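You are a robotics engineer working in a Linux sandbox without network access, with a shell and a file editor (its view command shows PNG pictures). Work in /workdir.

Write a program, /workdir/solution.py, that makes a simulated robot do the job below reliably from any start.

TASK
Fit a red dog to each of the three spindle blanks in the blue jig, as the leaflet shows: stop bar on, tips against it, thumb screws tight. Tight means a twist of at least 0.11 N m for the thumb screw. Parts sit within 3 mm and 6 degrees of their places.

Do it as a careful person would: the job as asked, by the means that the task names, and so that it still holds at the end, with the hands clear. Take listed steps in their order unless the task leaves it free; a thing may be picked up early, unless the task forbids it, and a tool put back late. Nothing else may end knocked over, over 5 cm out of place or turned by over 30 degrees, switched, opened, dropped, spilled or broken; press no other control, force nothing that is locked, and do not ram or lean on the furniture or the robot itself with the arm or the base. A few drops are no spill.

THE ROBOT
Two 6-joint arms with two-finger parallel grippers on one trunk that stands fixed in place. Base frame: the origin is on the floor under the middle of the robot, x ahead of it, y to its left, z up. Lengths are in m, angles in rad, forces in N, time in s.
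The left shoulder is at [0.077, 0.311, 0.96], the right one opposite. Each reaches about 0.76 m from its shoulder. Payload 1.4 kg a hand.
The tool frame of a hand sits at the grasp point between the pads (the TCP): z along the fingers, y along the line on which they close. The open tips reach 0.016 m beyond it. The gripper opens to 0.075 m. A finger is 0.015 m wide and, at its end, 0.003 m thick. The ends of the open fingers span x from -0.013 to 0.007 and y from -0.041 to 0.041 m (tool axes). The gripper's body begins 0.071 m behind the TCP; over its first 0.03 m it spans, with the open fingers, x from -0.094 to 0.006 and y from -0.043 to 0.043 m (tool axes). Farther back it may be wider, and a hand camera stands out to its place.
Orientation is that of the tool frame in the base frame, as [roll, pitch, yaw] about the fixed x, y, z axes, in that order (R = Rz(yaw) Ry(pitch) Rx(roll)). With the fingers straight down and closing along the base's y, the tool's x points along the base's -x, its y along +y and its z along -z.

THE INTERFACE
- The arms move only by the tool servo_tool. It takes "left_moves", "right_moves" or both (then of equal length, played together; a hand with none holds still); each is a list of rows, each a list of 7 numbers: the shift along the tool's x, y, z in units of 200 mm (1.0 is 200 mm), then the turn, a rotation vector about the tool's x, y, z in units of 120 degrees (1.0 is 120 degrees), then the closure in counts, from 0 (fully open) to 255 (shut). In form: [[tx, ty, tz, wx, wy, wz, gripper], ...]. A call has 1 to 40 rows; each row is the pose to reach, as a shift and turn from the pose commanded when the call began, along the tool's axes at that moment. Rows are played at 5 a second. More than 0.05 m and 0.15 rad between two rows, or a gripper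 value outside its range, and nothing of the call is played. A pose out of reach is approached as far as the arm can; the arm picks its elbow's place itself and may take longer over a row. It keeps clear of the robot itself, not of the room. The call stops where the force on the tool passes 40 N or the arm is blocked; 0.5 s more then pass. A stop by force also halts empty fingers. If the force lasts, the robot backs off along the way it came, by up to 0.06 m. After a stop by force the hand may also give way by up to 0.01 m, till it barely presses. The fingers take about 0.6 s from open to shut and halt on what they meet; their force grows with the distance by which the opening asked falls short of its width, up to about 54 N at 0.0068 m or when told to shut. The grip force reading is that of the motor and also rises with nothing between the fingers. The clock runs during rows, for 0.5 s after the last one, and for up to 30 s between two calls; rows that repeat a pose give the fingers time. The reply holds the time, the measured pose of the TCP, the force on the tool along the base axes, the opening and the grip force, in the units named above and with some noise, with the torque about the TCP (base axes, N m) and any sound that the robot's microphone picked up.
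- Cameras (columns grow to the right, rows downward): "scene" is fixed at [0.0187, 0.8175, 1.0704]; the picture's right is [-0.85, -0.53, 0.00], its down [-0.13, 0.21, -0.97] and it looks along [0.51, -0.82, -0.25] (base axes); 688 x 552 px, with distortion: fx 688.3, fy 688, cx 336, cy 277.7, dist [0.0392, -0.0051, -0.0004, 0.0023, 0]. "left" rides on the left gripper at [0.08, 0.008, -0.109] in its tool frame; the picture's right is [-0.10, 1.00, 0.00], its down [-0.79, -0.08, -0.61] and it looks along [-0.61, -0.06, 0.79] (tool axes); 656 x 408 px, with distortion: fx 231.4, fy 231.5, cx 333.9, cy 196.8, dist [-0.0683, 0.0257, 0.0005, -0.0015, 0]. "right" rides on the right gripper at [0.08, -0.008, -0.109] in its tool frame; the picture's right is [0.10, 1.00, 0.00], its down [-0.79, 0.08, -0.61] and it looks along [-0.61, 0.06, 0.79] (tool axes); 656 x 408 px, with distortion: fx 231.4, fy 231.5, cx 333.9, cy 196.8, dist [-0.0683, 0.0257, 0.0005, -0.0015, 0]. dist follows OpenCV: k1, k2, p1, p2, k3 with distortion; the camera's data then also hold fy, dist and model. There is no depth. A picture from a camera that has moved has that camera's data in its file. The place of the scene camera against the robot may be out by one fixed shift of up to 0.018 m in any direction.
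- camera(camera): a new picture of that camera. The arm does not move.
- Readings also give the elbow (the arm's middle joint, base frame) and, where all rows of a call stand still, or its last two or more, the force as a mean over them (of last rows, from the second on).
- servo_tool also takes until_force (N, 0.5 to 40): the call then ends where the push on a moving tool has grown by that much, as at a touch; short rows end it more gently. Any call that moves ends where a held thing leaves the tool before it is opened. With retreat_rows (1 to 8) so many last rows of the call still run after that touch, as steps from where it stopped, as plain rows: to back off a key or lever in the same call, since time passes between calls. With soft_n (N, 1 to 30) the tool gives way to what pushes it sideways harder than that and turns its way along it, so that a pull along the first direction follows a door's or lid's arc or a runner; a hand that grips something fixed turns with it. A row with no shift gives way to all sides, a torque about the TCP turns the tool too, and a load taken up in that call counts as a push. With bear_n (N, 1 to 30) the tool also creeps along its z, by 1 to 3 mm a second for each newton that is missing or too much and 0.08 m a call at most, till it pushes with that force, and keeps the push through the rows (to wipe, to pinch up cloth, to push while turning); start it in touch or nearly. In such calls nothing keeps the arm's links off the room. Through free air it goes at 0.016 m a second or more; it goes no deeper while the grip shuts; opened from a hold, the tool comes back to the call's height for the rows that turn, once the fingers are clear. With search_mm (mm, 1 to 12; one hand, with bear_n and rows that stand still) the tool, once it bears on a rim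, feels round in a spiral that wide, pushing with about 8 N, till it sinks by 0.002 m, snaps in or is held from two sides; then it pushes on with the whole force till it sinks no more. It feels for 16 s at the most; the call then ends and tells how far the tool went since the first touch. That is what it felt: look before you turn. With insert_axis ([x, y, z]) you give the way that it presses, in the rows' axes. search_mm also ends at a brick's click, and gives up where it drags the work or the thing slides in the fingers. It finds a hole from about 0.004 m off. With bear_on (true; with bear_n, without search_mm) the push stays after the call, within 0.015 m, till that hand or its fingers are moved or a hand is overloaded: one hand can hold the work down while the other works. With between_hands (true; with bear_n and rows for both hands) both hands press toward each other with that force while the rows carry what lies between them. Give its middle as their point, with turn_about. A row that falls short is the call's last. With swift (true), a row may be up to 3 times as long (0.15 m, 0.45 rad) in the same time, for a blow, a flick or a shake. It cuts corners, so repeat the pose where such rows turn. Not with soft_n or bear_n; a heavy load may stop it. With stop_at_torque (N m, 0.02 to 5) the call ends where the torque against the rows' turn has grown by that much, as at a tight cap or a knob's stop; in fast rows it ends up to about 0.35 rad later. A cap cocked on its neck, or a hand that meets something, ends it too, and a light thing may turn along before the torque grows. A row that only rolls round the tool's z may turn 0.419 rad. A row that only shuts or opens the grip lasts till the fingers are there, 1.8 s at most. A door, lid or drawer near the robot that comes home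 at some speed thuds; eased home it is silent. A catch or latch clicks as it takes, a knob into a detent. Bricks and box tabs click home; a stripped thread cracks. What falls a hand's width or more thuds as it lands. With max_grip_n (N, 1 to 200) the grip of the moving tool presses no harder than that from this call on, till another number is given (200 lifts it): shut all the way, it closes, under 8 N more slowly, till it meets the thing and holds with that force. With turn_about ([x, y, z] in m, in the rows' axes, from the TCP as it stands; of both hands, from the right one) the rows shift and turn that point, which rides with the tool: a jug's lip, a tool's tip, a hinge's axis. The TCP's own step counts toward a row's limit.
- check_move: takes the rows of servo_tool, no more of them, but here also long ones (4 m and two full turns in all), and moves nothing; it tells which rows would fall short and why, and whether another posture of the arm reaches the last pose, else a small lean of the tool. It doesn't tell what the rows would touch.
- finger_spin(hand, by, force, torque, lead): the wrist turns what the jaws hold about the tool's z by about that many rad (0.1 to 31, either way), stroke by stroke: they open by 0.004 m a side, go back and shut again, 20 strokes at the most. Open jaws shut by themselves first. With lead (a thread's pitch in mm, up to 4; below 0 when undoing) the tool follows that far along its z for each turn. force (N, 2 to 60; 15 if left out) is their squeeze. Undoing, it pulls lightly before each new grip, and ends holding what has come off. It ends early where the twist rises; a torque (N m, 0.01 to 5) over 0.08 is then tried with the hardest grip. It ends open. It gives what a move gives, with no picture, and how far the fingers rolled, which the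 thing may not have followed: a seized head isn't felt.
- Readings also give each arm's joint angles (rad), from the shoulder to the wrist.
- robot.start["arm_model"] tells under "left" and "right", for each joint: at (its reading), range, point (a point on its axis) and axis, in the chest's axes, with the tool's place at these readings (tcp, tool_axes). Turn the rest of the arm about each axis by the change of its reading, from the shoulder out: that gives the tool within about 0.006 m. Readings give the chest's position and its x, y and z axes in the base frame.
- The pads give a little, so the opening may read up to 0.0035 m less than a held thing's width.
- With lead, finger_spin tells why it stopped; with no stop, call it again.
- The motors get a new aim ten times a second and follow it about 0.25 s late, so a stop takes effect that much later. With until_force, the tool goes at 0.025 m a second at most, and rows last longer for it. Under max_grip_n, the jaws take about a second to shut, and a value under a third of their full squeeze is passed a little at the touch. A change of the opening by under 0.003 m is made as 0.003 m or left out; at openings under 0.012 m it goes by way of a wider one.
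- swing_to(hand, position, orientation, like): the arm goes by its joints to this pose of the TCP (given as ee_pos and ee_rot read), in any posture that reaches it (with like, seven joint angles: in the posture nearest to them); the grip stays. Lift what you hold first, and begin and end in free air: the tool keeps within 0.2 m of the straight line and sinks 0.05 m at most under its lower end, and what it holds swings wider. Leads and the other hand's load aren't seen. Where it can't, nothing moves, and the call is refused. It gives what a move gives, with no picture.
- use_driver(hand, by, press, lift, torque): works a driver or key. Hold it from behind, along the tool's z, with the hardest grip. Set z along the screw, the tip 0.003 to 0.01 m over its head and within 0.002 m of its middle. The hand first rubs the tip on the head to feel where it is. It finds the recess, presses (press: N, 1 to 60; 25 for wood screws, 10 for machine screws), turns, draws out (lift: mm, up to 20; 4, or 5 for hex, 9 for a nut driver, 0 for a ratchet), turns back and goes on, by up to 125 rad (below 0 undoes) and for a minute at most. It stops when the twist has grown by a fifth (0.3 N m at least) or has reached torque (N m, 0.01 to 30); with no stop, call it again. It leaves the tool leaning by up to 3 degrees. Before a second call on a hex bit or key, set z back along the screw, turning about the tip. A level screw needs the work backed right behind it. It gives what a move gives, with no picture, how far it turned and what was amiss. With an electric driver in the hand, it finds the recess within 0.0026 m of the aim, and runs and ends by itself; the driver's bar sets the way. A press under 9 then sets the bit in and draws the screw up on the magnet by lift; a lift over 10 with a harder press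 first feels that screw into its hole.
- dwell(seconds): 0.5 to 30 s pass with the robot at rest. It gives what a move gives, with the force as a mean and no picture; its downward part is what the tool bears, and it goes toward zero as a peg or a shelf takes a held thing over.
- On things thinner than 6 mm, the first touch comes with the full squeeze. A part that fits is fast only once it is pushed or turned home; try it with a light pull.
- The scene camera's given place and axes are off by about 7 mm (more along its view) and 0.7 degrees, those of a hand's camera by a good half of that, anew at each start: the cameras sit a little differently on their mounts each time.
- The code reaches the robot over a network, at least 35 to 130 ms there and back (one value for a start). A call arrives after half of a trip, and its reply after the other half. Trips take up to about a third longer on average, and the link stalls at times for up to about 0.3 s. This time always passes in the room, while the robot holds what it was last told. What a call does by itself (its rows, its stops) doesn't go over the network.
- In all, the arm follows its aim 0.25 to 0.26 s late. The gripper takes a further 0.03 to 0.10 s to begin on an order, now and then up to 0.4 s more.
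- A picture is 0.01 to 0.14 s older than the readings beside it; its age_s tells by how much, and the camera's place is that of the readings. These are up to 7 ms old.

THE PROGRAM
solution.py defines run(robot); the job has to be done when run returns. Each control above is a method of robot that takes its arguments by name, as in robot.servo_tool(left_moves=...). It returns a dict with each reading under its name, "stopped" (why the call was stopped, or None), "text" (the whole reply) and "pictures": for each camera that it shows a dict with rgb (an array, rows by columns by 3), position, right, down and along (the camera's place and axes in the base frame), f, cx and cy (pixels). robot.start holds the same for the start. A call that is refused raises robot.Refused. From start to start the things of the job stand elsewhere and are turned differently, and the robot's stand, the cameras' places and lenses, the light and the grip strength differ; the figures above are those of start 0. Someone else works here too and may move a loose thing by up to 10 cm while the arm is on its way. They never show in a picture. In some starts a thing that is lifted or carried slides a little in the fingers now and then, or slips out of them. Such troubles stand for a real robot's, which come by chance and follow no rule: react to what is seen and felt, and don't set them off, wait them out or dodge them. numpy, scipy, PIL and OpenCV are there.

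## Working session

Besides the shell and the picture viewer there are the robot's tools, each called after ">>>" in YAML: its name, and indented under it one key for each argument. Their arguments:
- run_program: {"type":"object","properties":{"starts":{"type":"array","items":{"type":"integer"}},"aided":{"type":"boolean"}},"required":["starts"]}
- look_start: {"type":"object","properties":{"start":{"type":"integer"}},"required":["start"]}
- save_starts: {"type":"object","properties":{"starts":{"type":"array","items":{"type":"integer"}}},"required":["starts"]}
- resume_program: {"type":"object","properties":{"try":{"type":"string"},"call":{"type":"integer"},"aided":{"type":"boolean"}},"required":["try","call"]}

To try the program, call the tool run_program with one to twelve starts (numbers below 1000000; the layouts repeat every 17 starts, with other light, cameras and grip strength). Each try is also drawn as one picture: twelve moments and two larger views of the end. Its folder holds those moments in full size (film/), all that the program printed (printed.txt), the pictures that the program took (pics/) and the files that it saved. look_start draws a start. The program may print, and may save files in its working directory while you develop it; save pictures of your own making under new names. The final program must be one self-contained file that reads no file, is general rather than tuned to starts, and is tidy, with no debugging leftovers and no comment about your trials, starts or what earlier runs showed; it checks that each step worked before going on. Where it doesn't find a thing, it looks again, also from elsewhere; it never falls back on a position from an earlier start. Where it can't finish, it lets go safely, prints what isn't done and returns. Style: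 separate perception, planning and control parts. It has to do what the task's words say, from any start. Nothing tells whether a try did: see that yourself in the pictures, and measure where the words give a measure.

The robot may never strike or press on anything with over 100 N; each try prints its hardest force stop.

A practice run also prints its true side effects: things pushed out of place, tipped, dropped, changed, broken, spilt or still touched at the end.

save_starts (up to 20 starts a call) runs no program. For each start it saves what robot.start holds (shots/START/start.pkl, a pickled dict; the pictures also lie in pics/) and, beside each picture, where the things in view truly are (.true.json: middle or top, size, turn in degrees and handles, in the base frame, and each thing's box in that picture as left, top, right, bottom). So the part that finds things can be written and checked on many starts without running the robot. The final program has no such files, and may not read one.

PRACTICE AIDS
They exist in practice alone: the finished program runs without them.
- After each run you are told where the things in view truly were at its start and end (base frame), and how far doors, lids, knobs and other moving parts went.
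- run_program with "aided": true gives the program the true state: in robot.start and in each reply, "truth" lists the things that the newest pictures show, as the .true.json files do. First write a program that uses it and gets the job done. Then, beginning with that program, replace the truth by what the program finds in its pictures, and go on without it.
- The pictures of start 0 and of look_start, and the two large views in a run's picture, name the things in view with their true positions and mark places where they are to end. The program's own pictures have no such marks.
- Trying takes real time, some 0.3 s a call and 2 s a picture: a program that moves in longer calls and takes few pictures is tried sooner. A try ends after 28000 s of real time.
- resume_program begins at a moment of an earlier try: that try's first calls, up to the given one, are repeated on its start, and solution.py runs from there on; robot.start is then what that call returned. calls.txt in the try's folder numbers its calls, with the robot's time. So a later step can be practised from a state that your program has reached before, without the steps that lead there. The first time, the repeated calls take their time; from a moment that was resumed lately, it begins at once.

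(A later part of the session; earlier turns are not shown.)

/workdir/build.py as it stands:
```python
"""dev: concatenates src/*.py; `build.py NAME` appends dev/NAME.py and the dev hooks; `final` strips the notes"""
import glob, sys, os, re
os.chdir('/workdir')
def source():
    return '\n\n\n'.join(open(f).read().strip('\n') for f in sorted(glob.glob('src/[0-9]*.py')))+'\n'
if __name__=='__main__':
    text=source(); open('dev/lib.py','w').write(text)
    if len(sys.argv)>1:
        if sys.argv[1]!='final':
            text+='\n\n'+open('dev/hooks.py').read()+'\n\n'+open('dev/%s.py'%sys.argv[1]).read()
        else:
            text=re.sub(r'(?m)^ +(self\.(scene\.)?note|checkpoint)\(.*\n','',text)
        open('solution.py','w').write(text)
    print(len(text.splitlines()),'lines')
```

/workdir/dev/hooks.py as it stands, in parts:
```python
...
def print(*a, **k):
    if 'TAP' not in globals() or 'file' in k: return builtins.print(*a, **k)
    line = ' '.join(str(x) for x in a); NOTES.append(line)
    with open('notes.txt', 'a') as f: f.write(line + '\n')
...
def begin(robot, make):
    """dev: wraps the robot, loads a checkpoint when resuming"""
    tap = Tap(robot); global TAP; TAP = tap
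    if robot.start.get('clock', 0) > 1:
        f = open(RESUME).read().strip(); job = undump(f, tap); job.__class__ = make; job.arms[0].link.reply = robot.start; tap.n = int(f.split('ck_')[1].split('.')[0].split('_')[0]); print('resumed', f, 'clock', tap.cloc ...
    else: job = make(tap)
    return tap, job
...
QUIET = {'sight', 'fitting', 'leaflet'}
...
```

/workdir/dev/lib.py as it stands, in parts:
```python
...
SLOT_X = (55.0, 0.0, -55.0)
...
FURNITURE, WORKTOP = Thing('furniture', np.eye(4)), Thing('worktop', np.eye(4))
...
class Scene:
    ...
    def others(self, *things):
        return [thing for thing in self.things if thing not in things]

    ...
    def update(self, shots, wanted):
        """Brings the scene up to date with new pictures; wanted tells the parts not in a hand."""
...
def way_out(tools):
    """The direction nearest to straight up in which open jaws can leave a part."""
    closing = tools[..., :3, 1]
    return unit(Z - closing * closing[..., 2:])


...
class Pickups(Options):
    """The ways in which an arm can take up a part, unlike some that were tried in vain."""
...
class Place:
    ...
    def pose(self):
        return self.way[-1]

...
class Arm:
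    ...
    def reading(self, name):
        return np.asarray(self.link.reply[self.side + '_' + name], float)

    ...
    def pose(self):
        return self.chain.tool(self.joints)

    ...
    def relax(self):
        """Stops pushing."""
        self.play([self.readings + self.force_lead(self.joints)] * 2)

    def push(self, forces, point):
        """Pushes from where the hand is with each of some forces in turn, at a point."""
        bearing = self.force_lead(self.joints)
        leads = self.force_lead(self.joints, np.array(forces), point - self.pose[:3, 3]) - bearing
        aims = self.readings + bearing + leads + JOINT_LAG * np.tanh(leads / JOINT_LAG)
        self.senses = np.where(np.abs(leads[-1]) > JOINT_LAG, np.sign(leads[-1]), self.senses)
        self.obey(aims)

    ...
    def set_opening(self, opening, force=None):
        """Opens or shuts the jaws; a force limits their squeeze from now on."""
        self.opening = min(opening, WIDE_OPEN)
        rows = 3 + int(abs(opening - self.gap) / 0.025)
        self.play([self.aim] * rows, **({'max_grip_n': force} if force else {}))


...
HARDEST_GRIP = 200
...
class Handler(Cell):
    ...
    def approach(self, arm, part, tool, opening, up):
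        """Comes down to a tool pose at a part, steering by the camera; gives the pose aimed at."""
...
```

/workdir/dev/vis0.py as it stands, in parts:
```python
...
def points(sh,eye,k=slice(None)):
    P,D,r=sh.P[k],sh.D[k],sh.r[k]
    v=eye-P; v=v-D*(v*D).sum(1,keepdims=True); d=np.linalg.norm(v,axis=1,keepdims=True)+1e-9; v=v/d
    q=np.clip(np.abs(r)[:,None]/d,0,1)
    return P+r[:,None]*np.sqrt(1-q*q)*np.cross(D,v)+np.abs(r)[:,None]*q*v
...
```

View /tmp/a.png

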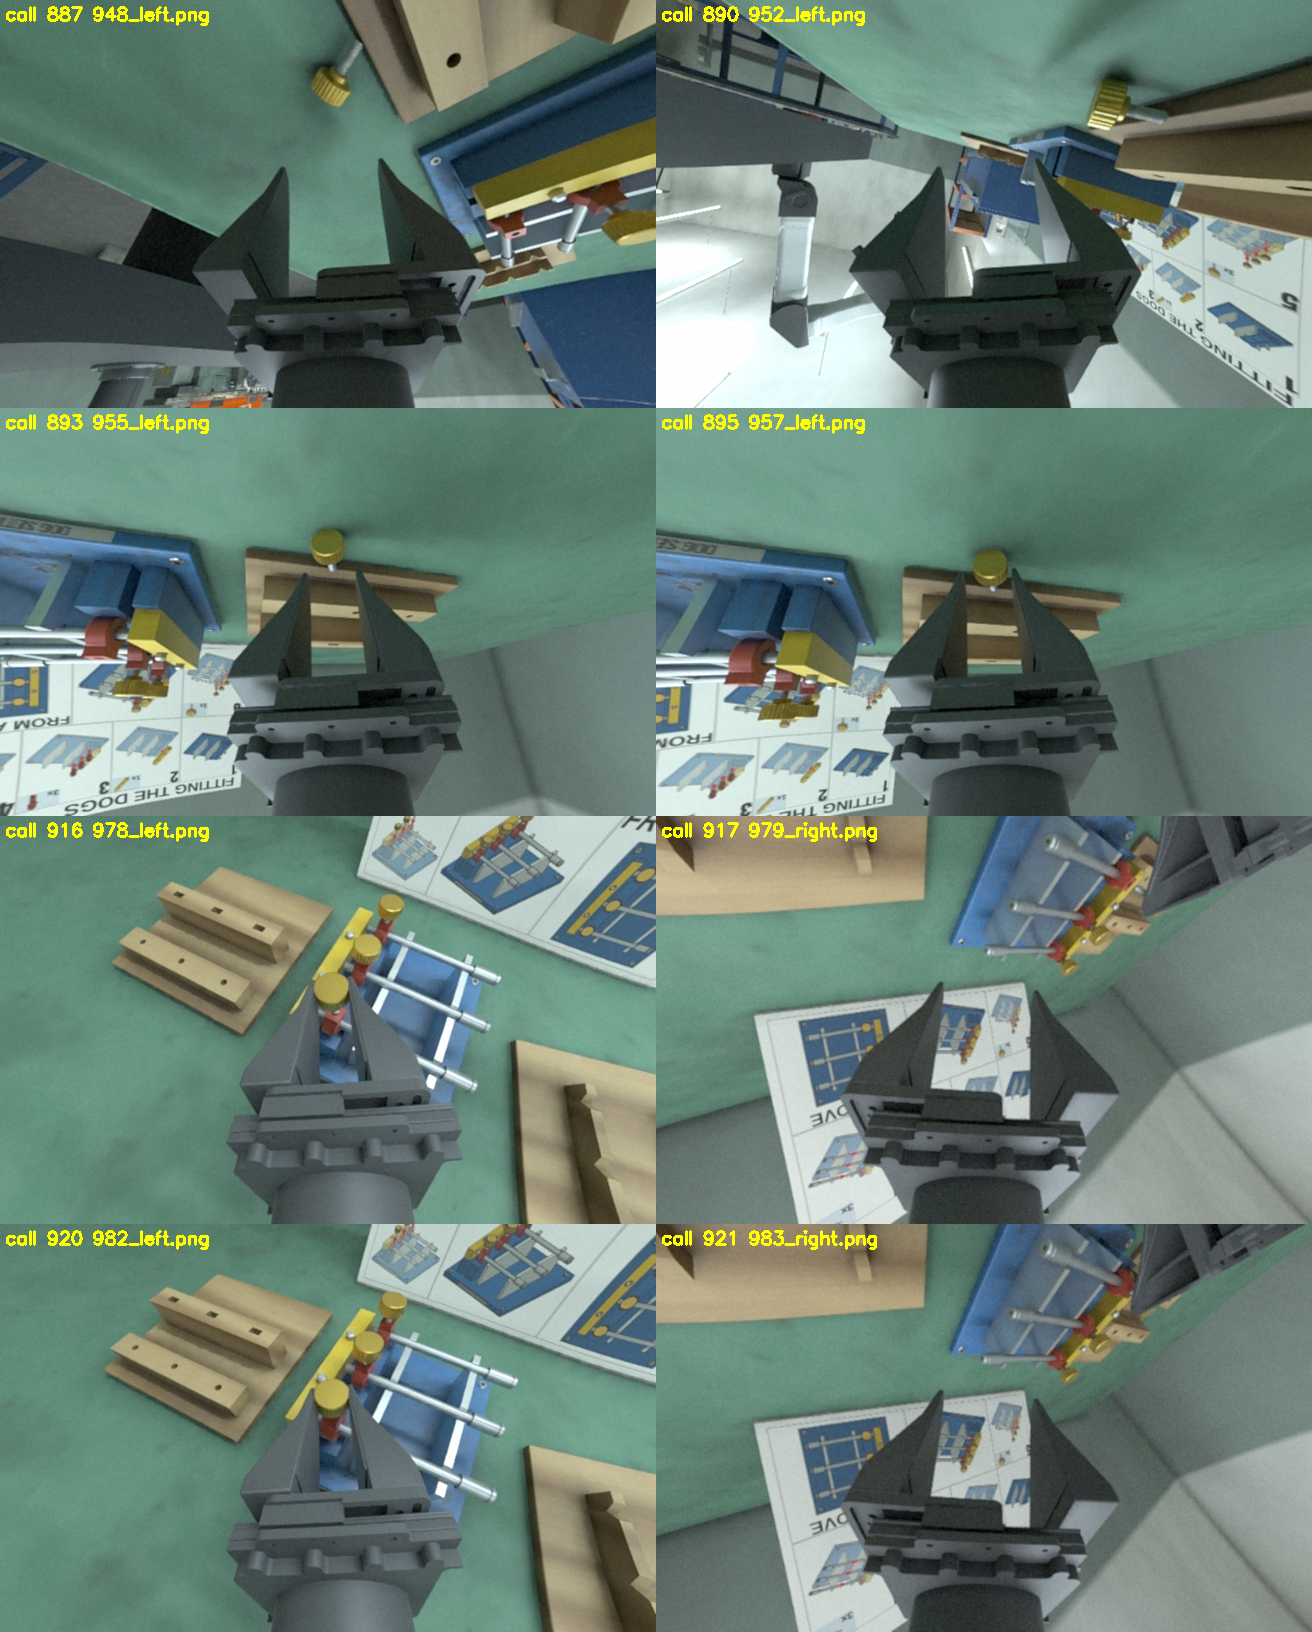

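```bash
cd /workdir && sed -n 1,492p src/55_grips.py
```

```text
# ======================================================================================
# Planning: grips and places
# ======================================================================================

@dataclass
class Grips:
    """Ways to hold a part: tool poses in the part's frame, widths, costs and the points held."""
    poses: np.ndarray
    widths: np.ndarray
    costs: np.ndarray
    points: np.ndarray = None


def grips_around(*spots, is_round=False):
    """Grips from all sides at (point, closing axis, width, depths, cost) spots, given in mm.

    A depth tells how far beyond the TCP the point lies; the deeper in the jaws, the better.
    On a round part, grips that differ only by a roll about its z are left out.
    """
    rows = []
    for point, axis, width, depths, cost in spots:
        point = np.array(point) * MM
        frame = shift(point) @ turn(np.cross(Y, axis), 90 * DEG)
        flips = [0] if is_round and not axis[2] else [0, np.pi]
        angles = [0] if is_round and axis[2] else np.arange(0, 360, 6) * DEG
        for depth, flip, angle in itertools.product(depths, flips, angles):
            pad = np.array([min(0.35 * depth - 2, 2), 0, depth]) * MM
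            rows.append((frame @ turn(Y, angle) @ turn(Z, flip) @ shift(-pad), width * MM,
                         cost + 0.008 * (depth ** 2 - min(depths) ** 2), point))
    return Grips(*map(np.array, zip(*rows)))


SCREW_TIP = HEAD_HEIGHT / 2 - SCREW_LENGTH
GRIPS = {
    'bar': grips_around(*[((0, y, 0), axis, width, (6, 10, 15), abs(y) / 30)
                          for y in (0, 15, -15, 35, -35) for axis, width in ((X, 16), (Z, 22))]),
    'dog': grips_around(((0, 0, 2), X, 11.8, (3, 5, 7, 10, 13), 0),
                        ((0, 0, 0), Y, 24.2, (6, 9, 12), 2), ((0, 0, 13), Y, 14.1, (9, 12), 1.5)),
    'blank': grips_around(*[((0, 0, z), Y, 8, (5, 8, 11, 13), abs(z) / 50)
                            for z in (-40, -25, -13, -10, -7, -4, -1, 15, 32)],
                          ((0, 0, 59), Y, 11.6, (7, 11), 1.5), is_round=True),
    'screw': grips_around(((0, 0, 0), Y, 2 * HEAD_RADIUS, (5, 7, 9, 11, 13), 0),
                          *[((0, 0, z), Y, 5, (10, 13), 2) for z in (-17, -23)],
                          ((0, 0, -12), Y, 10.4, (8, 11, 13), 2),
                          ((0, 0, -11.8), Z, SCREW_LENGTH, (9, 12), 3),
                          ((0, 0, -2.2), Z, COLLAR_END, [20.5], 4), is_round=True)}

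# The turns after which a part looks and fits the same.
ROLLS = turn(Z, np.arange(0, 360, 6) * DEG)
SYMMETRIES = {'bar': turn(np.array([0 * X, X, Y, Z]), np.pi), 'dog': ROLLS[::30],
              'blank': ROLLS, 'screw': ROLLS}

# A part that the jaws meet askew comes square with them as they shut: turns that it may take.
SKEWS = {'bar': grid([0], (-25, -17, -9, 0, 9, 17, 25), np.arange(-48, 49, 12)) * DEG,
         'dog': grid([0], [-12, 0, 12], [-20, -10, 0, 10, 20]) * DEG,
         'blank': np.zeros((1, 3)), 'screw': np.zeros((1, 3))}


def hand_samples():
    """Points on the shut hand, densest at the tips, and their travel per metre of opening."""
    points = skin_of(hand_things(np.eye(4), 0))
    spread = skin_of(hand_things(np.eye(4), 1)) - points
    spacing = np.select([points[:, 2] > -0.012, points[:, 2] > -0.04], [0.003, 0.007], 0.014)
    cells = np.c_[(points / spacing[:, None]).round(), spread[:, 1], spacing]
    corners = ConvexHull(points + 0.02 * spread).vertices
    kept = np.union1d(np.unique(cells, axis=0, return_index=True)[1], corners)
    return points[kept], spread[kept]


HAND_POINTS, HAND_SPREAD = hand_samples()
HAND_ALLOWANCE = 0.04 * np.maximum(norm(HAND_POINTS, axis=1) - 0.02, 0)
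HAND_CORNERS = ConvexHull(HAND_POINTS + 0.02 * HAND_SPREAD).vertices
GRAZING, LEAST_ROOM, AMPLE_ROOM = -1.5 * MM, 1.0 * MM, 4 * MM
SIDE_ROOM = 4.5 * MM  # between an open jaw and the part
TOUCH = 0.6 * MM  # by which a fingertip may come down onto what lies under the part
HOVER = 0.03  # from a part to where the hand begins its way to it
WRIST_ASKEW = 0.6  # the sine below which two axes of the wrist are too nearly in line


def hand_rooms(tools, gaps, obstacles):
    """The clearance of a hand at each of some tool poses, with an opening for each."""
    local = HAND_POINTS + gaps[:, None, None] * HAND_SPREAD
    points = carry_all(tools, local) + TOUCH * Z
    rooms = distances(points.reshape(-1, 3), obstacles, 0.015).reshape(len(tools), -1)
    return (rooms - HAND_ALLOWANCE).min(1)


def way_out(tools):
    """The direction nearest to straight up in which open jaws can leave a part."""
    closing = tools[..., :3, 1]
    return unit(Z - closing * closing[..., 2:])


def posture_costs(chain, tools):
    """What speaks against tool poses: infinite where the arm cannot take them over the table."""
    if len(tools) > 200:
        return np.concatenate([posture_costs(chain, half) for half in np.array_split(tools, 2)])
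    lowest = (tools[..., 2, :3] @ (HAND_POINTS + 0.02 * HAND_SPREAD)[HAND_CORNERS].T).min(-1)
    usable = (tools[..., 2, 2] < -0.35) & (lowest + tools[..., 2, 3] > TABLE_TOP)
    joints = np.full((*usable.shape, 6), np.nan)
    joints[usable] = chain.joints(tools[usable])
    room, flatness = chain.room(joints), 1 + tools[..., 2, 2]
    costs = 4 * np.maximum(0.35 - room, 0) + 0.6 * flatness + 8 * np.maximum(flatness - 0.47, 0)
    costs += 12 * np.maximum(WRIST_ASKEW - np.sin(joints[..., 4]), 0)
    return np.where(room > JOINT_MARGIN / 2, costs, np.inf)


def roomiest(paths, gaps, costs, obstacles, needed=LEAST_ROOM):
    """Of some paths of an open hand, with their costs, the best one and its cost with clearance."""
    best, least = None, np.inf
    order = np.argsort(costs)[:min(np.isfinite(costs).sum(), 24)]
    for batch in np.array_split(order, [2, 8]):
        batch = batch[costs[batch] < least]
        rooms = np.full(len(batch), AMPLE_ROOM)
        for stage in range(paths.shape[1]):
            fit = rooms > needed
            if fit.any():
                rooms[fit] = np.minimum(rooms[fit], hand_rooms(
                    paths[batch[fit], stage], gaps[batch[fit]], obstacles))
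        for k, room in zip(batch, rooms):
            total = costs[k] + 2 * ((AMPLE_ROOM - room) / (3 * MM)) ** 2 + 6 * (room < LEAST_ROOM)
            if room > needed and total < least:
                best, least = k, total
    return best, least


def with_ways_out(tools):
    """Each tool pose, and poses on the way out from it."""
    steps = np.array([0, 0.3, 0.6, 1])[:, None] * HOVER * way_out(tools)[:, None]
    return shift(steps) @ tools[:, None]


class Options:
    """For each grip a lower bound of its cost, which becomes exact when its best way is sought."""

    def __init__(self, costs):
        self.costs, self.bounds, self.ways = costs, costs.min(1), {}

    def best(self, number):
        """The best way for a grip, or None if it has none."""
        if number not in self.ways:
            self.ways[number], self.bounds[number] = self.find_best(number)
        return self.ways[number]


class Pickups(Options):
    """The ways in which an arm can take up a part, unlike some that were tried in vain."""

    def __init__(self, chain, part, obstacles, tried=()):
        self.chain, self.part, self.obstacles = chain, part, obstacles
        self.grips, skews = GRIPS[part.kind], SKEWS[part.kind]
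        pivots = shift(self.grips.points)[:, None]
        turns = ROLLS if part.kind in ROUND else turn(skews)
        self.tools = part.pose @ pivots @ turns @ (inv(pivots) @ self.grips.poses[:, None])
        slope = np.abs(self.tools[..., 2, 1])
        self.askew = (np.where(slope < 0.72, 1.5 * slope ** 2, np.inf)
                      + 6 * np.sum(skews ** 2, axis=1) + 2 * norm(skews, axis=1))
        for tool in tried:
            unlike = norm((self.tools[..., :3, 1:] - tool[:3, 1:]) * [1.2, 1.2, 30], axis=(-2, -1))
            self.askew += 1.5 * np.exp(-(unlike / 0.7) ** 2)
        super().__init__(posture_costs(chain, self.tools) + self.askew)

    def find_best(self, number):
        """Tool pose and opening of the best way to take a grip, and the cost."""
        usable = np.isfinite(self.costs[number])
        tools = self.tools[number, usable]
        local = carry(self.part.pose, SKINS[self.part.kind][0]) - tools[:, None, :3, 3]
        x, y, z = np.moveaxis(local @ tools[:, :3, :3], -1, 0)
        between = (z < 0.017) & (x < 0.008) & (x > 0.9 * z - 0.021)
        low, high = np.where(between, y, 1).min(1), np.where(between, y, -1).max(1)
        tools, widths = tools @ shift((low + high)[:, None] / 2 * Y), high - low
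        fouled = np.any((z < -0.055) & (x < 0.015), axis=1) | (widths < 0)
        if len(SKEWS[self.part.kind]) == 1:
            fouled |= np.abs(widths - self.grips.widths[number]) > MM
        costs = posture_costs(self.chain, np.array([tools, shift(0.05 * Z) @ tools])).max(0)
        costs = np.where(fouled, np.inf, costs + self.askew[number, usable])
        tools, gaps = np.r_[tools, tools], np.r_[widths + 2 * SIDE_ROOM, widths + SIDE_ROOM]
        costs = np.where(gaps < WIDE_OPEN, np.r_[costs, costs + 1], np.inf)
        k, cost = roomiest(with_ways_out(tools), gaps, costs, self.obstacles, GRAZING)
        return None if k is None else (tools[k], gaps[k]), cost


@dataclass
class Place:
    """Where a part is to go: its poses on the way in, from hovering to home.

    The part may be let go as much as drop above its home. It counts as being there within
    the leeway: an angle, a distance across its own z and one along it.
    """
    kind: str
    way: np.ndarray
    grip_costs: object = None
    drop: float = 0.0
    leeway: tuple = (4 * DEG, 1.8 * MM, 1.8 * MM)

    @property
    def pose(self):
        return self.way[-1]

    def home(self, pose):
        """Of the home poses that the part's symmetry makes alike, the one nearest to a pose."""
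        if self.kind in ROUND:
            local = inv(self.pose) @ pose
            roll = np.arctan2(local[1, 0] - local[0, 1], local[0, 0] + local[1, 1])
            return self.pose @ turn(Z, roll)
        homes = self.pose @ SYMMETRIES[self.kind]
        return homes[np.argmin(norm(twist_between(homes, pose)[:, :3], axis=1))]

    def holds(self, part):
        """Whether a part is in this place, within the leeway."""
        error = twist_between(np.eye(4), inv(self.home(part.pose)) @ part.pose)
        return all(norm(piece) < most for piece, most in zip(np.split(error, [3, 5]), self.leeway))


class Deliveries(Options):
    """The ways in which an arm can bring a part to a place, for each of some grips."""

    def __init__(self, chain, place, grips, obstacles, may_drop=False):
        self.place, self.grips, self.obstacles = place, grips, obstacles
        self.drop = place.drop if may_drop else 0.0
        self.alike = place.way @ SYMMETRIES[place.kind][:, None]
        tools = shift([0 * Z, self.drop * Z]) @ self.alike[:, [0, -1]] @ grips.poses[:, None, None]
        holding = place.grip_costs(grips) if place.grip_costs else 0
        super().__init__(posture_costs(chain, tools).max(-1) + np.reshape(holding, (-1, 1)))

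    def find_best(self, number):
        """The part's poses on the best way in with a grip, and the cost."""
        tools = self.alike @ self.grips.poses[number]
        releases = shift(self.drop * Z) @ tools[:, -1]
        paths = np.concatenate([with_ways_out(releases), tools[:, :-1]], 1)
        gaps = np.full(len(tools), self.grips.widths[number] + SIDE_ROOM)
        k, cost = roomiest(paths, gaps, self.costs[number], self.obstacles)
        return None if k is None else self.alike[k], cost


@dataclass
class Transfer:
    """How to take a part: tool pose, opening, the expected hold, and where it is to go."""
    tool: np.ndarray
    opening: float
    grip: np.ndarray
    width: float
    place: Place
    cost: float


def best_transfer(pickups, deliveries, limit=np.inf):
    """The best grip that both takes a part up and brings it to a place, if there is one."""
    grips, best = pickups.grips, None

    def cost(number=slice(None)):
        return grips.costs[number] + pickups.bounds[number] + deliveries.bounds[number]

    for number in np.argsort(cost())[:300]:
        if cost(number) >= limit:
            break
        deliveries.best(number)
        if cost(number) < limit and pickups.best(number) and cost(number) < limit:
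            best = Transfer(*pickups.best(number), grips.poses[number], grips.widths[number],
                            deliveries.place, cost(number))
            limit = best.cost - 0.1
    return best


# How a part may be set down to be taken anew: as it is let go, as it comes to rest, and the cost.
RESTS = {'bar': [(0 * X, 0 * X, 0), (90 * DEG * X, 90 * DEG * X, 4)],
         'dog': [(90 * DEG * Y, 90 * DEG * Y, 0), (DOG_ON_EDGE * X, DOG_ON_EDGE * X, 0.5)],
         'blank': [(89 * DEG * Y, 89 * DEG * Y, 0)],
         'screw': [(70 * DEG * Y, 70 * DEG * Y, 0), (90 * DEG * Y, 90 * DEG * Y, 1),
                   (112 * DEG * Y, 90 * DEG * Y, 3)]}
REGRIP_COST = 3.0


def free_spots(chain, part, obstacles):
    """Two spots on the table, within easy reach, with room for a part and a hand."""
    spots = grid(np.arange(0.34, 0.6, 0.02), np.arange(-0.38, 0.53, 0.02), [TABLE_TOP + 0.008])
    room = distances(spots, [thing for thing in obstacles if thing is not FURNITURE], 0.15)
    costs = (20 * np.abs(norm((spots - chain.base[:3, 3])[:, :2], axis=1) - 0.36)
             + 40 * np.maximum(part.shape.size + 0.06 - room, 0)
             + 2 * norm(spots - part.middle, axis=1))
    costs[room < part.shape.size + 0.015] = np.inf
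    first = spots[costs.argmin()]
    costs[norm(spots - first, axis=1) < 0.1] = np.inf
    return first, spots[costs.argmin()]


def on_table(kind, spot, attitude):
    """The pose of a part that touches the table at a spot."""
    lowest = carry(attitude, SKINS[kind][0])[:, 2].min()
    return shift([*spot[:2], TABLE_TOP - lowest]) @ attitude


def rests(chain, part, obstacles):
    """Poses in which a part may be let go, the poses in which it then lies, and the costs."""
    for notch in free_notches(obstacles) if part.kind == 'blank' else ():
        yield notch, notch, -1
    for spot, yaw, (*attitudes, cost) in itertools.product(
            free_spots(chain, part, obstacles), np.arange(0, 360, 45) * DEG, RESTS[part.kind]):
        yield *(on_table(part.kind, spot, turn(Z, yaw) @ turn(spin)) for spin in attitudes), cost


def staging_places(chains, part, deliveries, obstacles, limit=np.inf):
    """Places from which a part can be taken anew, with their costs, the best first."""
    places = []
    for chain, onward in zip(chains, deliveries):
        if np.isfinite(onward.bounds.min()):
            for let_go, at_rest, cost in rests(chain, part, obstacles):
                pickups = Pickups(chain, part.at(at_rest), obstacles)
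                second = best_transfer(pickups, onward, limit - cost)
                places.append((cost + REGRIP_COST + (second.cost if second else 3 * REGRIP_COST),
                               Place(part.kind, lowering(let_go, 30), drop=6 * MM)))
    return sorted(places, key=lambda entry: entry[0])


def upright_releases(chain, load, obstacles):
    """Places at which an upright hand can let its load go just above the table, however it lies."""
    reach = skin_of([load] + hand_things(np.eye(4), 0))[:, 2].max() + 3 * MM
    yaws = np.arange(0, 360, 60) * DEG
    for spot, yaw in itertools.product(free_spots(chain, load, obstacles), yaws):
        tool = shift([*spot[:2], TABLE_TOP + reach]) @ turn(Z, yaw) @ FINGERS_DOWN
        yield Place(load.kind, lowering(tool @ load.pose, 30))


def plan_transfer(chains, part, place, obstacles, tried):
    """The arm and the transfer that bring a part to a place, or to a spot for a better grip."""
    grips, best, limit = GRIPS[part.kind], (None, None), np.inf
    pickups = [Pickups(chain, part, obstacles, tried) for chain in chains]
    deliveries = [Deliveries(chain, place, grips, obstacles) for chain in chains]
    for k in range(len(chains)):
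        transfer = best_transfer(pickups[k], deliveries[k], limit)
        if transfer:
            best, limit = (k, transfer), transfer.cost
    if limit < REGRIP_COST + 3:
        return best
    for cost, aside in staging_places(chains, part, deliveries, obstacles, limit):
        for k, chain in enumerate(chains):
            if cost + 1 < limit and np.isfinite(pickups[k].bounds.min()):
                ways_aside = Deliveries(chain, aside, grips, obstacles)
                first = best_transfer(pickups[k], ways_aside, limit - cost)
                if first:
                    best, limit = (k, first), first.cost + cost - 0.3
    return best


FINGERTIP = np.array([2, 0, 15]) * MM
RAKE_STROKE, RAKE_COST = 0.06, 7.0


def dragged(part, spot, stroke):
    """A part as it lies after a spot of it was dragged over the table."""
    lever = (spot - part.middle) * [1, 1, 0]
    spin = np.cross(lever, stroke) / (lever @ lever + (part.shape.size / 2) ** 2)
    return part.at(shift(stroke) @ swivel(part.pose, spot, spin))


def awkwardness(chain, part, things):
    """How far out or hemmed in a part lies; infinite if it is inside a thing or off the table."""
    skin = skin_of([part])
    rooms = distances(skin + 2 * MM * Z, things, 0.03)
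    if rooms.min() < 2 * GRAZING or not in_work_area(part.middle):
        return np.inf
    reach = norm((skin - chain.base[:3, 3])[:, :2], axis=1).min()
    return 40 * max(abs(reach - 0.4) - 0.1, 0) - 100 * rooms.mean()


def rake_strokes(chain, part, obstacles):
    """Fingertip places behind a part or on its edge, the strokes from there, and the costs."""
    skin, things = skin_of([part]), [thing for thing in obstacles if thing is not FURNITURE]
    at_present = awkwardness(chain, part, things)
    spots = part.middle + np.outer((0, -0.6, 0.6), part.shape.size * part.lengthwise)
    directions = (turn(Z, heading(part.lengthwise)) @ ROLLS[::5])[:, :3, 0]
    for spot, ahead in itertools.product(spots, directions):
        section = skin[np.abs((skin - spot) @ np.cross(Z, ahead)) < 4 * MM]
        edge = np.r_[(spot + ((section - spot) @ ahead).min() * ahead)[:2], section[:, 2].max()]
        stages = [awkwardness(chain, dragged(part, edge, share * RAKE_STROKE * ahead), things)
                  for share in (0.25, 0.5, 0.75, 1)]
        if np.isfinite(stages).all() and stages[-1] < at_present:
            cost = 2 * max(3 + stages[-1] - at_present, 0) + 30 * norm(edge - spot)
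            for doubt, (beyond, below) in enumerate(((14, 10), (7, 5), (0, 0), (-7, 0))):
                yield edge - (beyond * ahead + below * Z) * MM, RAKE_STROKE * ahead, cost + doubt


def plan_rake(chain, part, obstacles):
    """The first and the last tool pose in which shut fingertips drag a part, and the cost."""
    bearing, tilt, roll = grid((-30, 0, 30), np.arange(0, 66, 8), np.arange(0, 360, 30)).T * DEG
    hands = (turn(Z, heading(part.middle - chain.base[:3, 3]) + bearing) @ turn(Y, -tilt)
             @ turn(Z, roll) @ FINGERS_DOWN @ shift(-FINGERTIP))
    best, least = None, np.inf
    for tip, stroke, cost in sorted(rake_strokes(chain, part, obstacles), key=lambda way: way[2]):
        if cost < least:
            paths = shift([tip, tip + HOVER * Z, tip + stroke / 2, tip + stroke]) @ hands[:, None]
            costs = cost + posture_costs(chain, paths).max(1)
            k, total = roomiest(paths, np.zeros(len(paths)), costs, obstacles)
            if total < least:
                best, least = paths[k, [0, -1]], total
    return best, least


def lowering(pose, *heights):
    """A way straight down to a pose, by way of some heights (mm) above it."""
    return shift(np.array(heights + (0,))[:, None] * MM * Z) @ pose


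def bar_place(jig):
    """Over both pins, down on their block."""
    home = jig.pose @ shift(np.array([0, PIN_Y, PIN_BLOCK_TOP + 11]) * MM) @ turn(Z, 90 * DEG)
    return Place('bar', lowering(home, 48, 35), drop=8 * MM)


def dog_place(jig, slot):
    """Tail down in a slot, with the bore in line with the notches."""
    home = jig.pose @ shift(np.array([slot, 0, BORE_HEIGHT]) * MM) @ turn(Z, 90 * DEG)
    return Place('dog', lowering(home, 54, 41), drop=12 * MM)


def blank_place(jig, slot):
    """In the notches and through the dog; the last of the way is left to a push."""

    def between_plates(grips):
        """A grip between the notched plates, if possible."""
        return np.where(np.abs(grips.poses[:, 2, 3] - 0.01) < 0.03, 0, 2)

    way = np.r_[lowering(blank_pose(jig, slot, 31), 25), [blank_pose(jig, slot, 7)]]
    return Place('blank', way, between_plates, leeway=(3 * DEG, 2.5 * MM, 11 * MM))


def plan_push(chain, home, obstacles):
    """Tool poses that bring shut fingertips from behind to the collar of a blank, and the cost."""
    ahead = -home[:3, 2]
    sideways, forward, face, twist = grid(np.arange(-45, 46, 15), (-12, 0, 12),
                                          (-90, 0, 90), (-15, 0, 15)).T
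    upright = (turn(Z, heading(ahead)) @ turn(X, sideways * DEG) @ turn(Y, forward * DEG)
               @ turn(X, np.pi))
    contact = np.where(face[:, None] == 0, (7, 0, 7), np.outer(-face / 90, 5 * Y) + (-2, 0, 7)) * MM
    tools = (shift(carry(home, BLANK_LENGTH / 2 * MM * Z)) @ upright @ turn(Z, (face + twist) * DEG)
             @ shift(-contact))
    paths = shift([HOVER * Z - 0.026 * ahead, -0.026 * ahead, -0.006 * ahead]) @ tools[:, None]
    costs = posture_costs(chain, paths).max(1) + (np.abs(forward) + np.abs(twist)) / 50
    k, cost = roomiest(paths, np.zeros(len(paths)), costs, obstacles + [Thing('blank', home)])
    return None if k is None else [*paths[k, :2], tools[k]], cost


# Depths (mm) of a screw's tip in its dog: where the thread takes, and where it meets the blank.
SCREW_START, SCREW_END = 7.0, 13.1
NEAR_SEAT = SCREW_END - 1.5


def screw_pose(dog, depth):
    """The pose of a screw whose tip is some mm below the top of a dog."""
    return dog.pose @ shift((DOG_TOP - SCREW_TIP - depth) * MM * Z)


def screw_depth(dog, pose):
    """How many mm below the top of a dog the tip of a screw is."""
    return DOG_TOP - carry(inv(dog.pose) @ pose, SCREW_TIP * MM * Z)[2] / MM


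def screw_place(dog):
    """Standing in the threaded hole of a dog, not yet turned."""
    def on_head(grips):
        """A grip on the head, and if possible one in which the head does not hide the shank."""
        hidden = angle_between(carry_all(grips.poses, CAMERA_SEAT[None] * MM)[:, 0], Z) < 24 * DEG
        across_head = np.abs(grips.widths - 2 * HEAD_RADIUS * MM) < 3.5 * MM
        return np.where(across_head, 1.5 * hidden, np.inf)

    return Place('screw', lowering(screw_pose(dog, SCREW_START), 28, 8), on_head,
                 leeway=(9 * DEG, 3.5 * MM, 8 * MM))


TURNING_GAP = 2 * (HEAD_RADIUS * MM + SIDE_ROOM)
LONGEST_STROKE = 24  # in steps of ROLLS


def plan_strokes(chain, dog, obstacles):
    """Tool poses, in a screw's frame, of the best clockwise stroke on its head, and the merit."""
    best, most = None, 0.0
    ends = np.array([screw_pose(dog, depth) for depth in (SCREW_START - 15, SCREW_END + 2)])
    for tilt in np.arange(-48, 49, 8) * DEG:
        grips = ROLLS[::-1] @ turn(Y, np.pi + tilt) @ shift(np.array([0, 0, -8]) * MM)
        tools = ends[:, None] @ grips
        costs = posture_costs(chain, tools).max(0)
        free = costs < 1.0
        if free.any():
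            gaps = np.full(free.sum(), TURNING_GAP)
            free[free] = hand_rooms(tools[1, free], gaps, obstacles) > AMPLE_ROOM
        for first in np.nonzero(free)[0]:
            run = (first + np.arange(LONGEST_STROKE + 1)) % len(grips)
            run = run[np.cumprod(free[run]) > 0]
            merit = (len(run) - 1) * (1 - 0.5 * costs[run].mean()) * (1 - 0.3 * abs(tilt))
            if merit > most:
                best, most = grips[run], merit
    return best, most
```

```bash
cd /workdir && cat > dev/x_pull.py <<'E'
def show(tag):
    r = TAP._r.camera(camera='scene'); TAP.shots.append(None); t = r['truth']; t = t['things'] if isinstance(t, dict) else t
    builtins.print(tag, *['%s %s y%.0f t%.0f |' % (x['name'][:7], [round(c * 1e3) for c in x['centre']], x['yaw'], x['tilt']) for x in t if x['centre'][0] > .56 and abs(x['centre'][1]) < .1 and x['name'][:3] in ('spi', 'car', 'thu')])
def run(robot):
    tap, job = begin(robot, Job); QUIET.update(('locate', 'track'))
    try:
        blank = job.blanks[SLOT_X[0]]; arm = job.arms[1]
        obstacles = job.scene.others(blank) + [FURNITURE]
        p = Pickups(arm.calibration.chain, blank, obstacles)
        best = None
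        for n in np.argsort(p.bounds):
            if abs(p.grips.points[n][2] - 0.059) < 1e-4 and p.best(n) and (best is None or p.bounds[n] < p.bounds[best]): best = n
        tool, opening = p.best(best)
        job.approach(arm, blank, tool, opening, way_out(tool)); show('at')
        arm.set_opening(0, HARDEST_GRIP); show('gripped %.4f' % arm.gap)
        out = blank.pose[:3, 2]
        for f in (1, 2, 3, 5, 8):
            p0 = arm.pose
            arm.push([f * out] * 4, arm.pose[:3, 3]); show('pull %d moved %s force %s' % (f, ((arm.pose - p0)[:3, 3] * 1e3).round(1), arm.reading('force')))
        arm.relax(); arm.set_opening(0.03); show('open')
    except Exception: builtins.print(traceback.format_exc()[-900:])
E
python3 build.py x_pull
```

```text
3284 lines
```

>>> resume_program:
  try: "044_start63"
  call: 671
  aided: true

```text
start 63: the program ran to its end; ended at 1284 s after 29 calls; force stops 0; side effects: none; picture: runs/048_start63/film.png
truly, at the start (base frame, m): stop bar middle [0.658, 0.179, 0.761], turned 49.0 degrees; carrier dog middle [0.55, 0.235, 0.784], turned -90.0 degrees; spindle blank middle [0.444, -0.319, 0.77], turned 176.0 degrees; carrier dog middle [0.55, 0.175, 0.784], turned -90.0 degrees; spindle blank middle [0.493, -0.309, 0.77], turned 102.0 degrees; carrier dog middle [0.55, 0.115, 0.784], turned -90.0 degrees; spindle blank middle [0.542, -0.298, 0.77], turned 28.0 degrees; thumb screw middle [0.462, 0.308, 0.751], turned -12.0 degrees; thumb screw middle [0.406, 0.212, 0.751], turned -170.0 degrees; thumb screw middle [0.427, 0.134, 0.751], turned 114.0 degrees; blank board middle [0.493, -0.309, 0.755], turned -78.0 degrees; dog board middle [0.55, 0.175, 0.763], turned -90.0 degrees
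truly, at the end (base frame, m): stop bar middle [0.54, 0.015, 0.795], turned 90.0 degrees; carrier dog middle [0.595, -0.012, 0.785], turned -90.0 degrees; spindle blank middle [0.485, -0.063, 0.798], turned 0.0 degrees; carrier dog middle [0.485, -0.012, 0.785], turned -90.0 degrees; spindle blank middle [0.54, -0.064, 0.798], turned 0.0 degrees; carrier dog middle [0.54, -0.012, 0.785], turned -90.0 degrees; spindle blank middle [0.595, -0.117, 0.788], turned 52.0 degrees; thumb screw middle [0.395, 0.409, 0.748], turned 135.0 degrees; thumb screw middle [0.595, -0.012, 0.82], turned 105.0 degrees; thumb screw middle [0.427, 0.134, 0.751], turned 114.0 degrees; blank board middle [0.494, -0.309, 0.755], turned -78.0 degrees; dog fitting leaflet middle [0.834, -0.134, 0.873], turned -91.0 degrees; dog board middle [0.55, 0.175, 0.763], turned -90.0 degrees
at carrier [595, -12, 785] y-93 t0 | spindle [595, -63, 798] y0 t90 | thumb s [595, -12, 820] y102 t0 |
gripped 0.0108 carrier [595, -12, 785] y-93 t0 | spindle [595, -63, 798] y0 t90 | thumb s [595, -12, 820] y102 t0 |
pull 1 moved [ 0.5 -2.1 -0.2] force [-0.3  0.5  0.4] carrier [595, -12, 785] y-93 t0 | spindle [595, -63, 798] y0 t90 | thumb s [595, -12, 820] y102 t0 |
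pull 2 moved [-0.2 -3.4 -0.4] force [-0.9  1.2  1.6] carrier [595, -12, 785] y-93 t0 | spindle [595, -66, 798] y0 t90 | thumb s [595, -12, 820] y102 t0 |
pull 3 moved [-0.2 -5.4 -0.2] force [-0.2  0.8  0.7] carrier [595, -12, 785] y-92 t0 | spindle [595, -71, 798] y-1 t90 | thumb s [595, -12, 820] y103 t0 |
pull 5 moved [ 0.6 -7.2 -0.7] force [-1.2  1.7  2.2] carrier [595, -12, 785] y-90 t1 | spindle [595, -77, 798] y0 t90 | thumb s [595, -13, 820] y105 t1 |
pull 8 moved [ -2.  -32.2  -5.2] force [-0.6  0.6  1.9] carrier [595, -12, 785] y-90 t0 | thumb s [595, -12, 820] y105 t0 |
open carrier [595, -12, 785] y-90 t0 | thumb s [595, -12, 820] y105 t0 |
```

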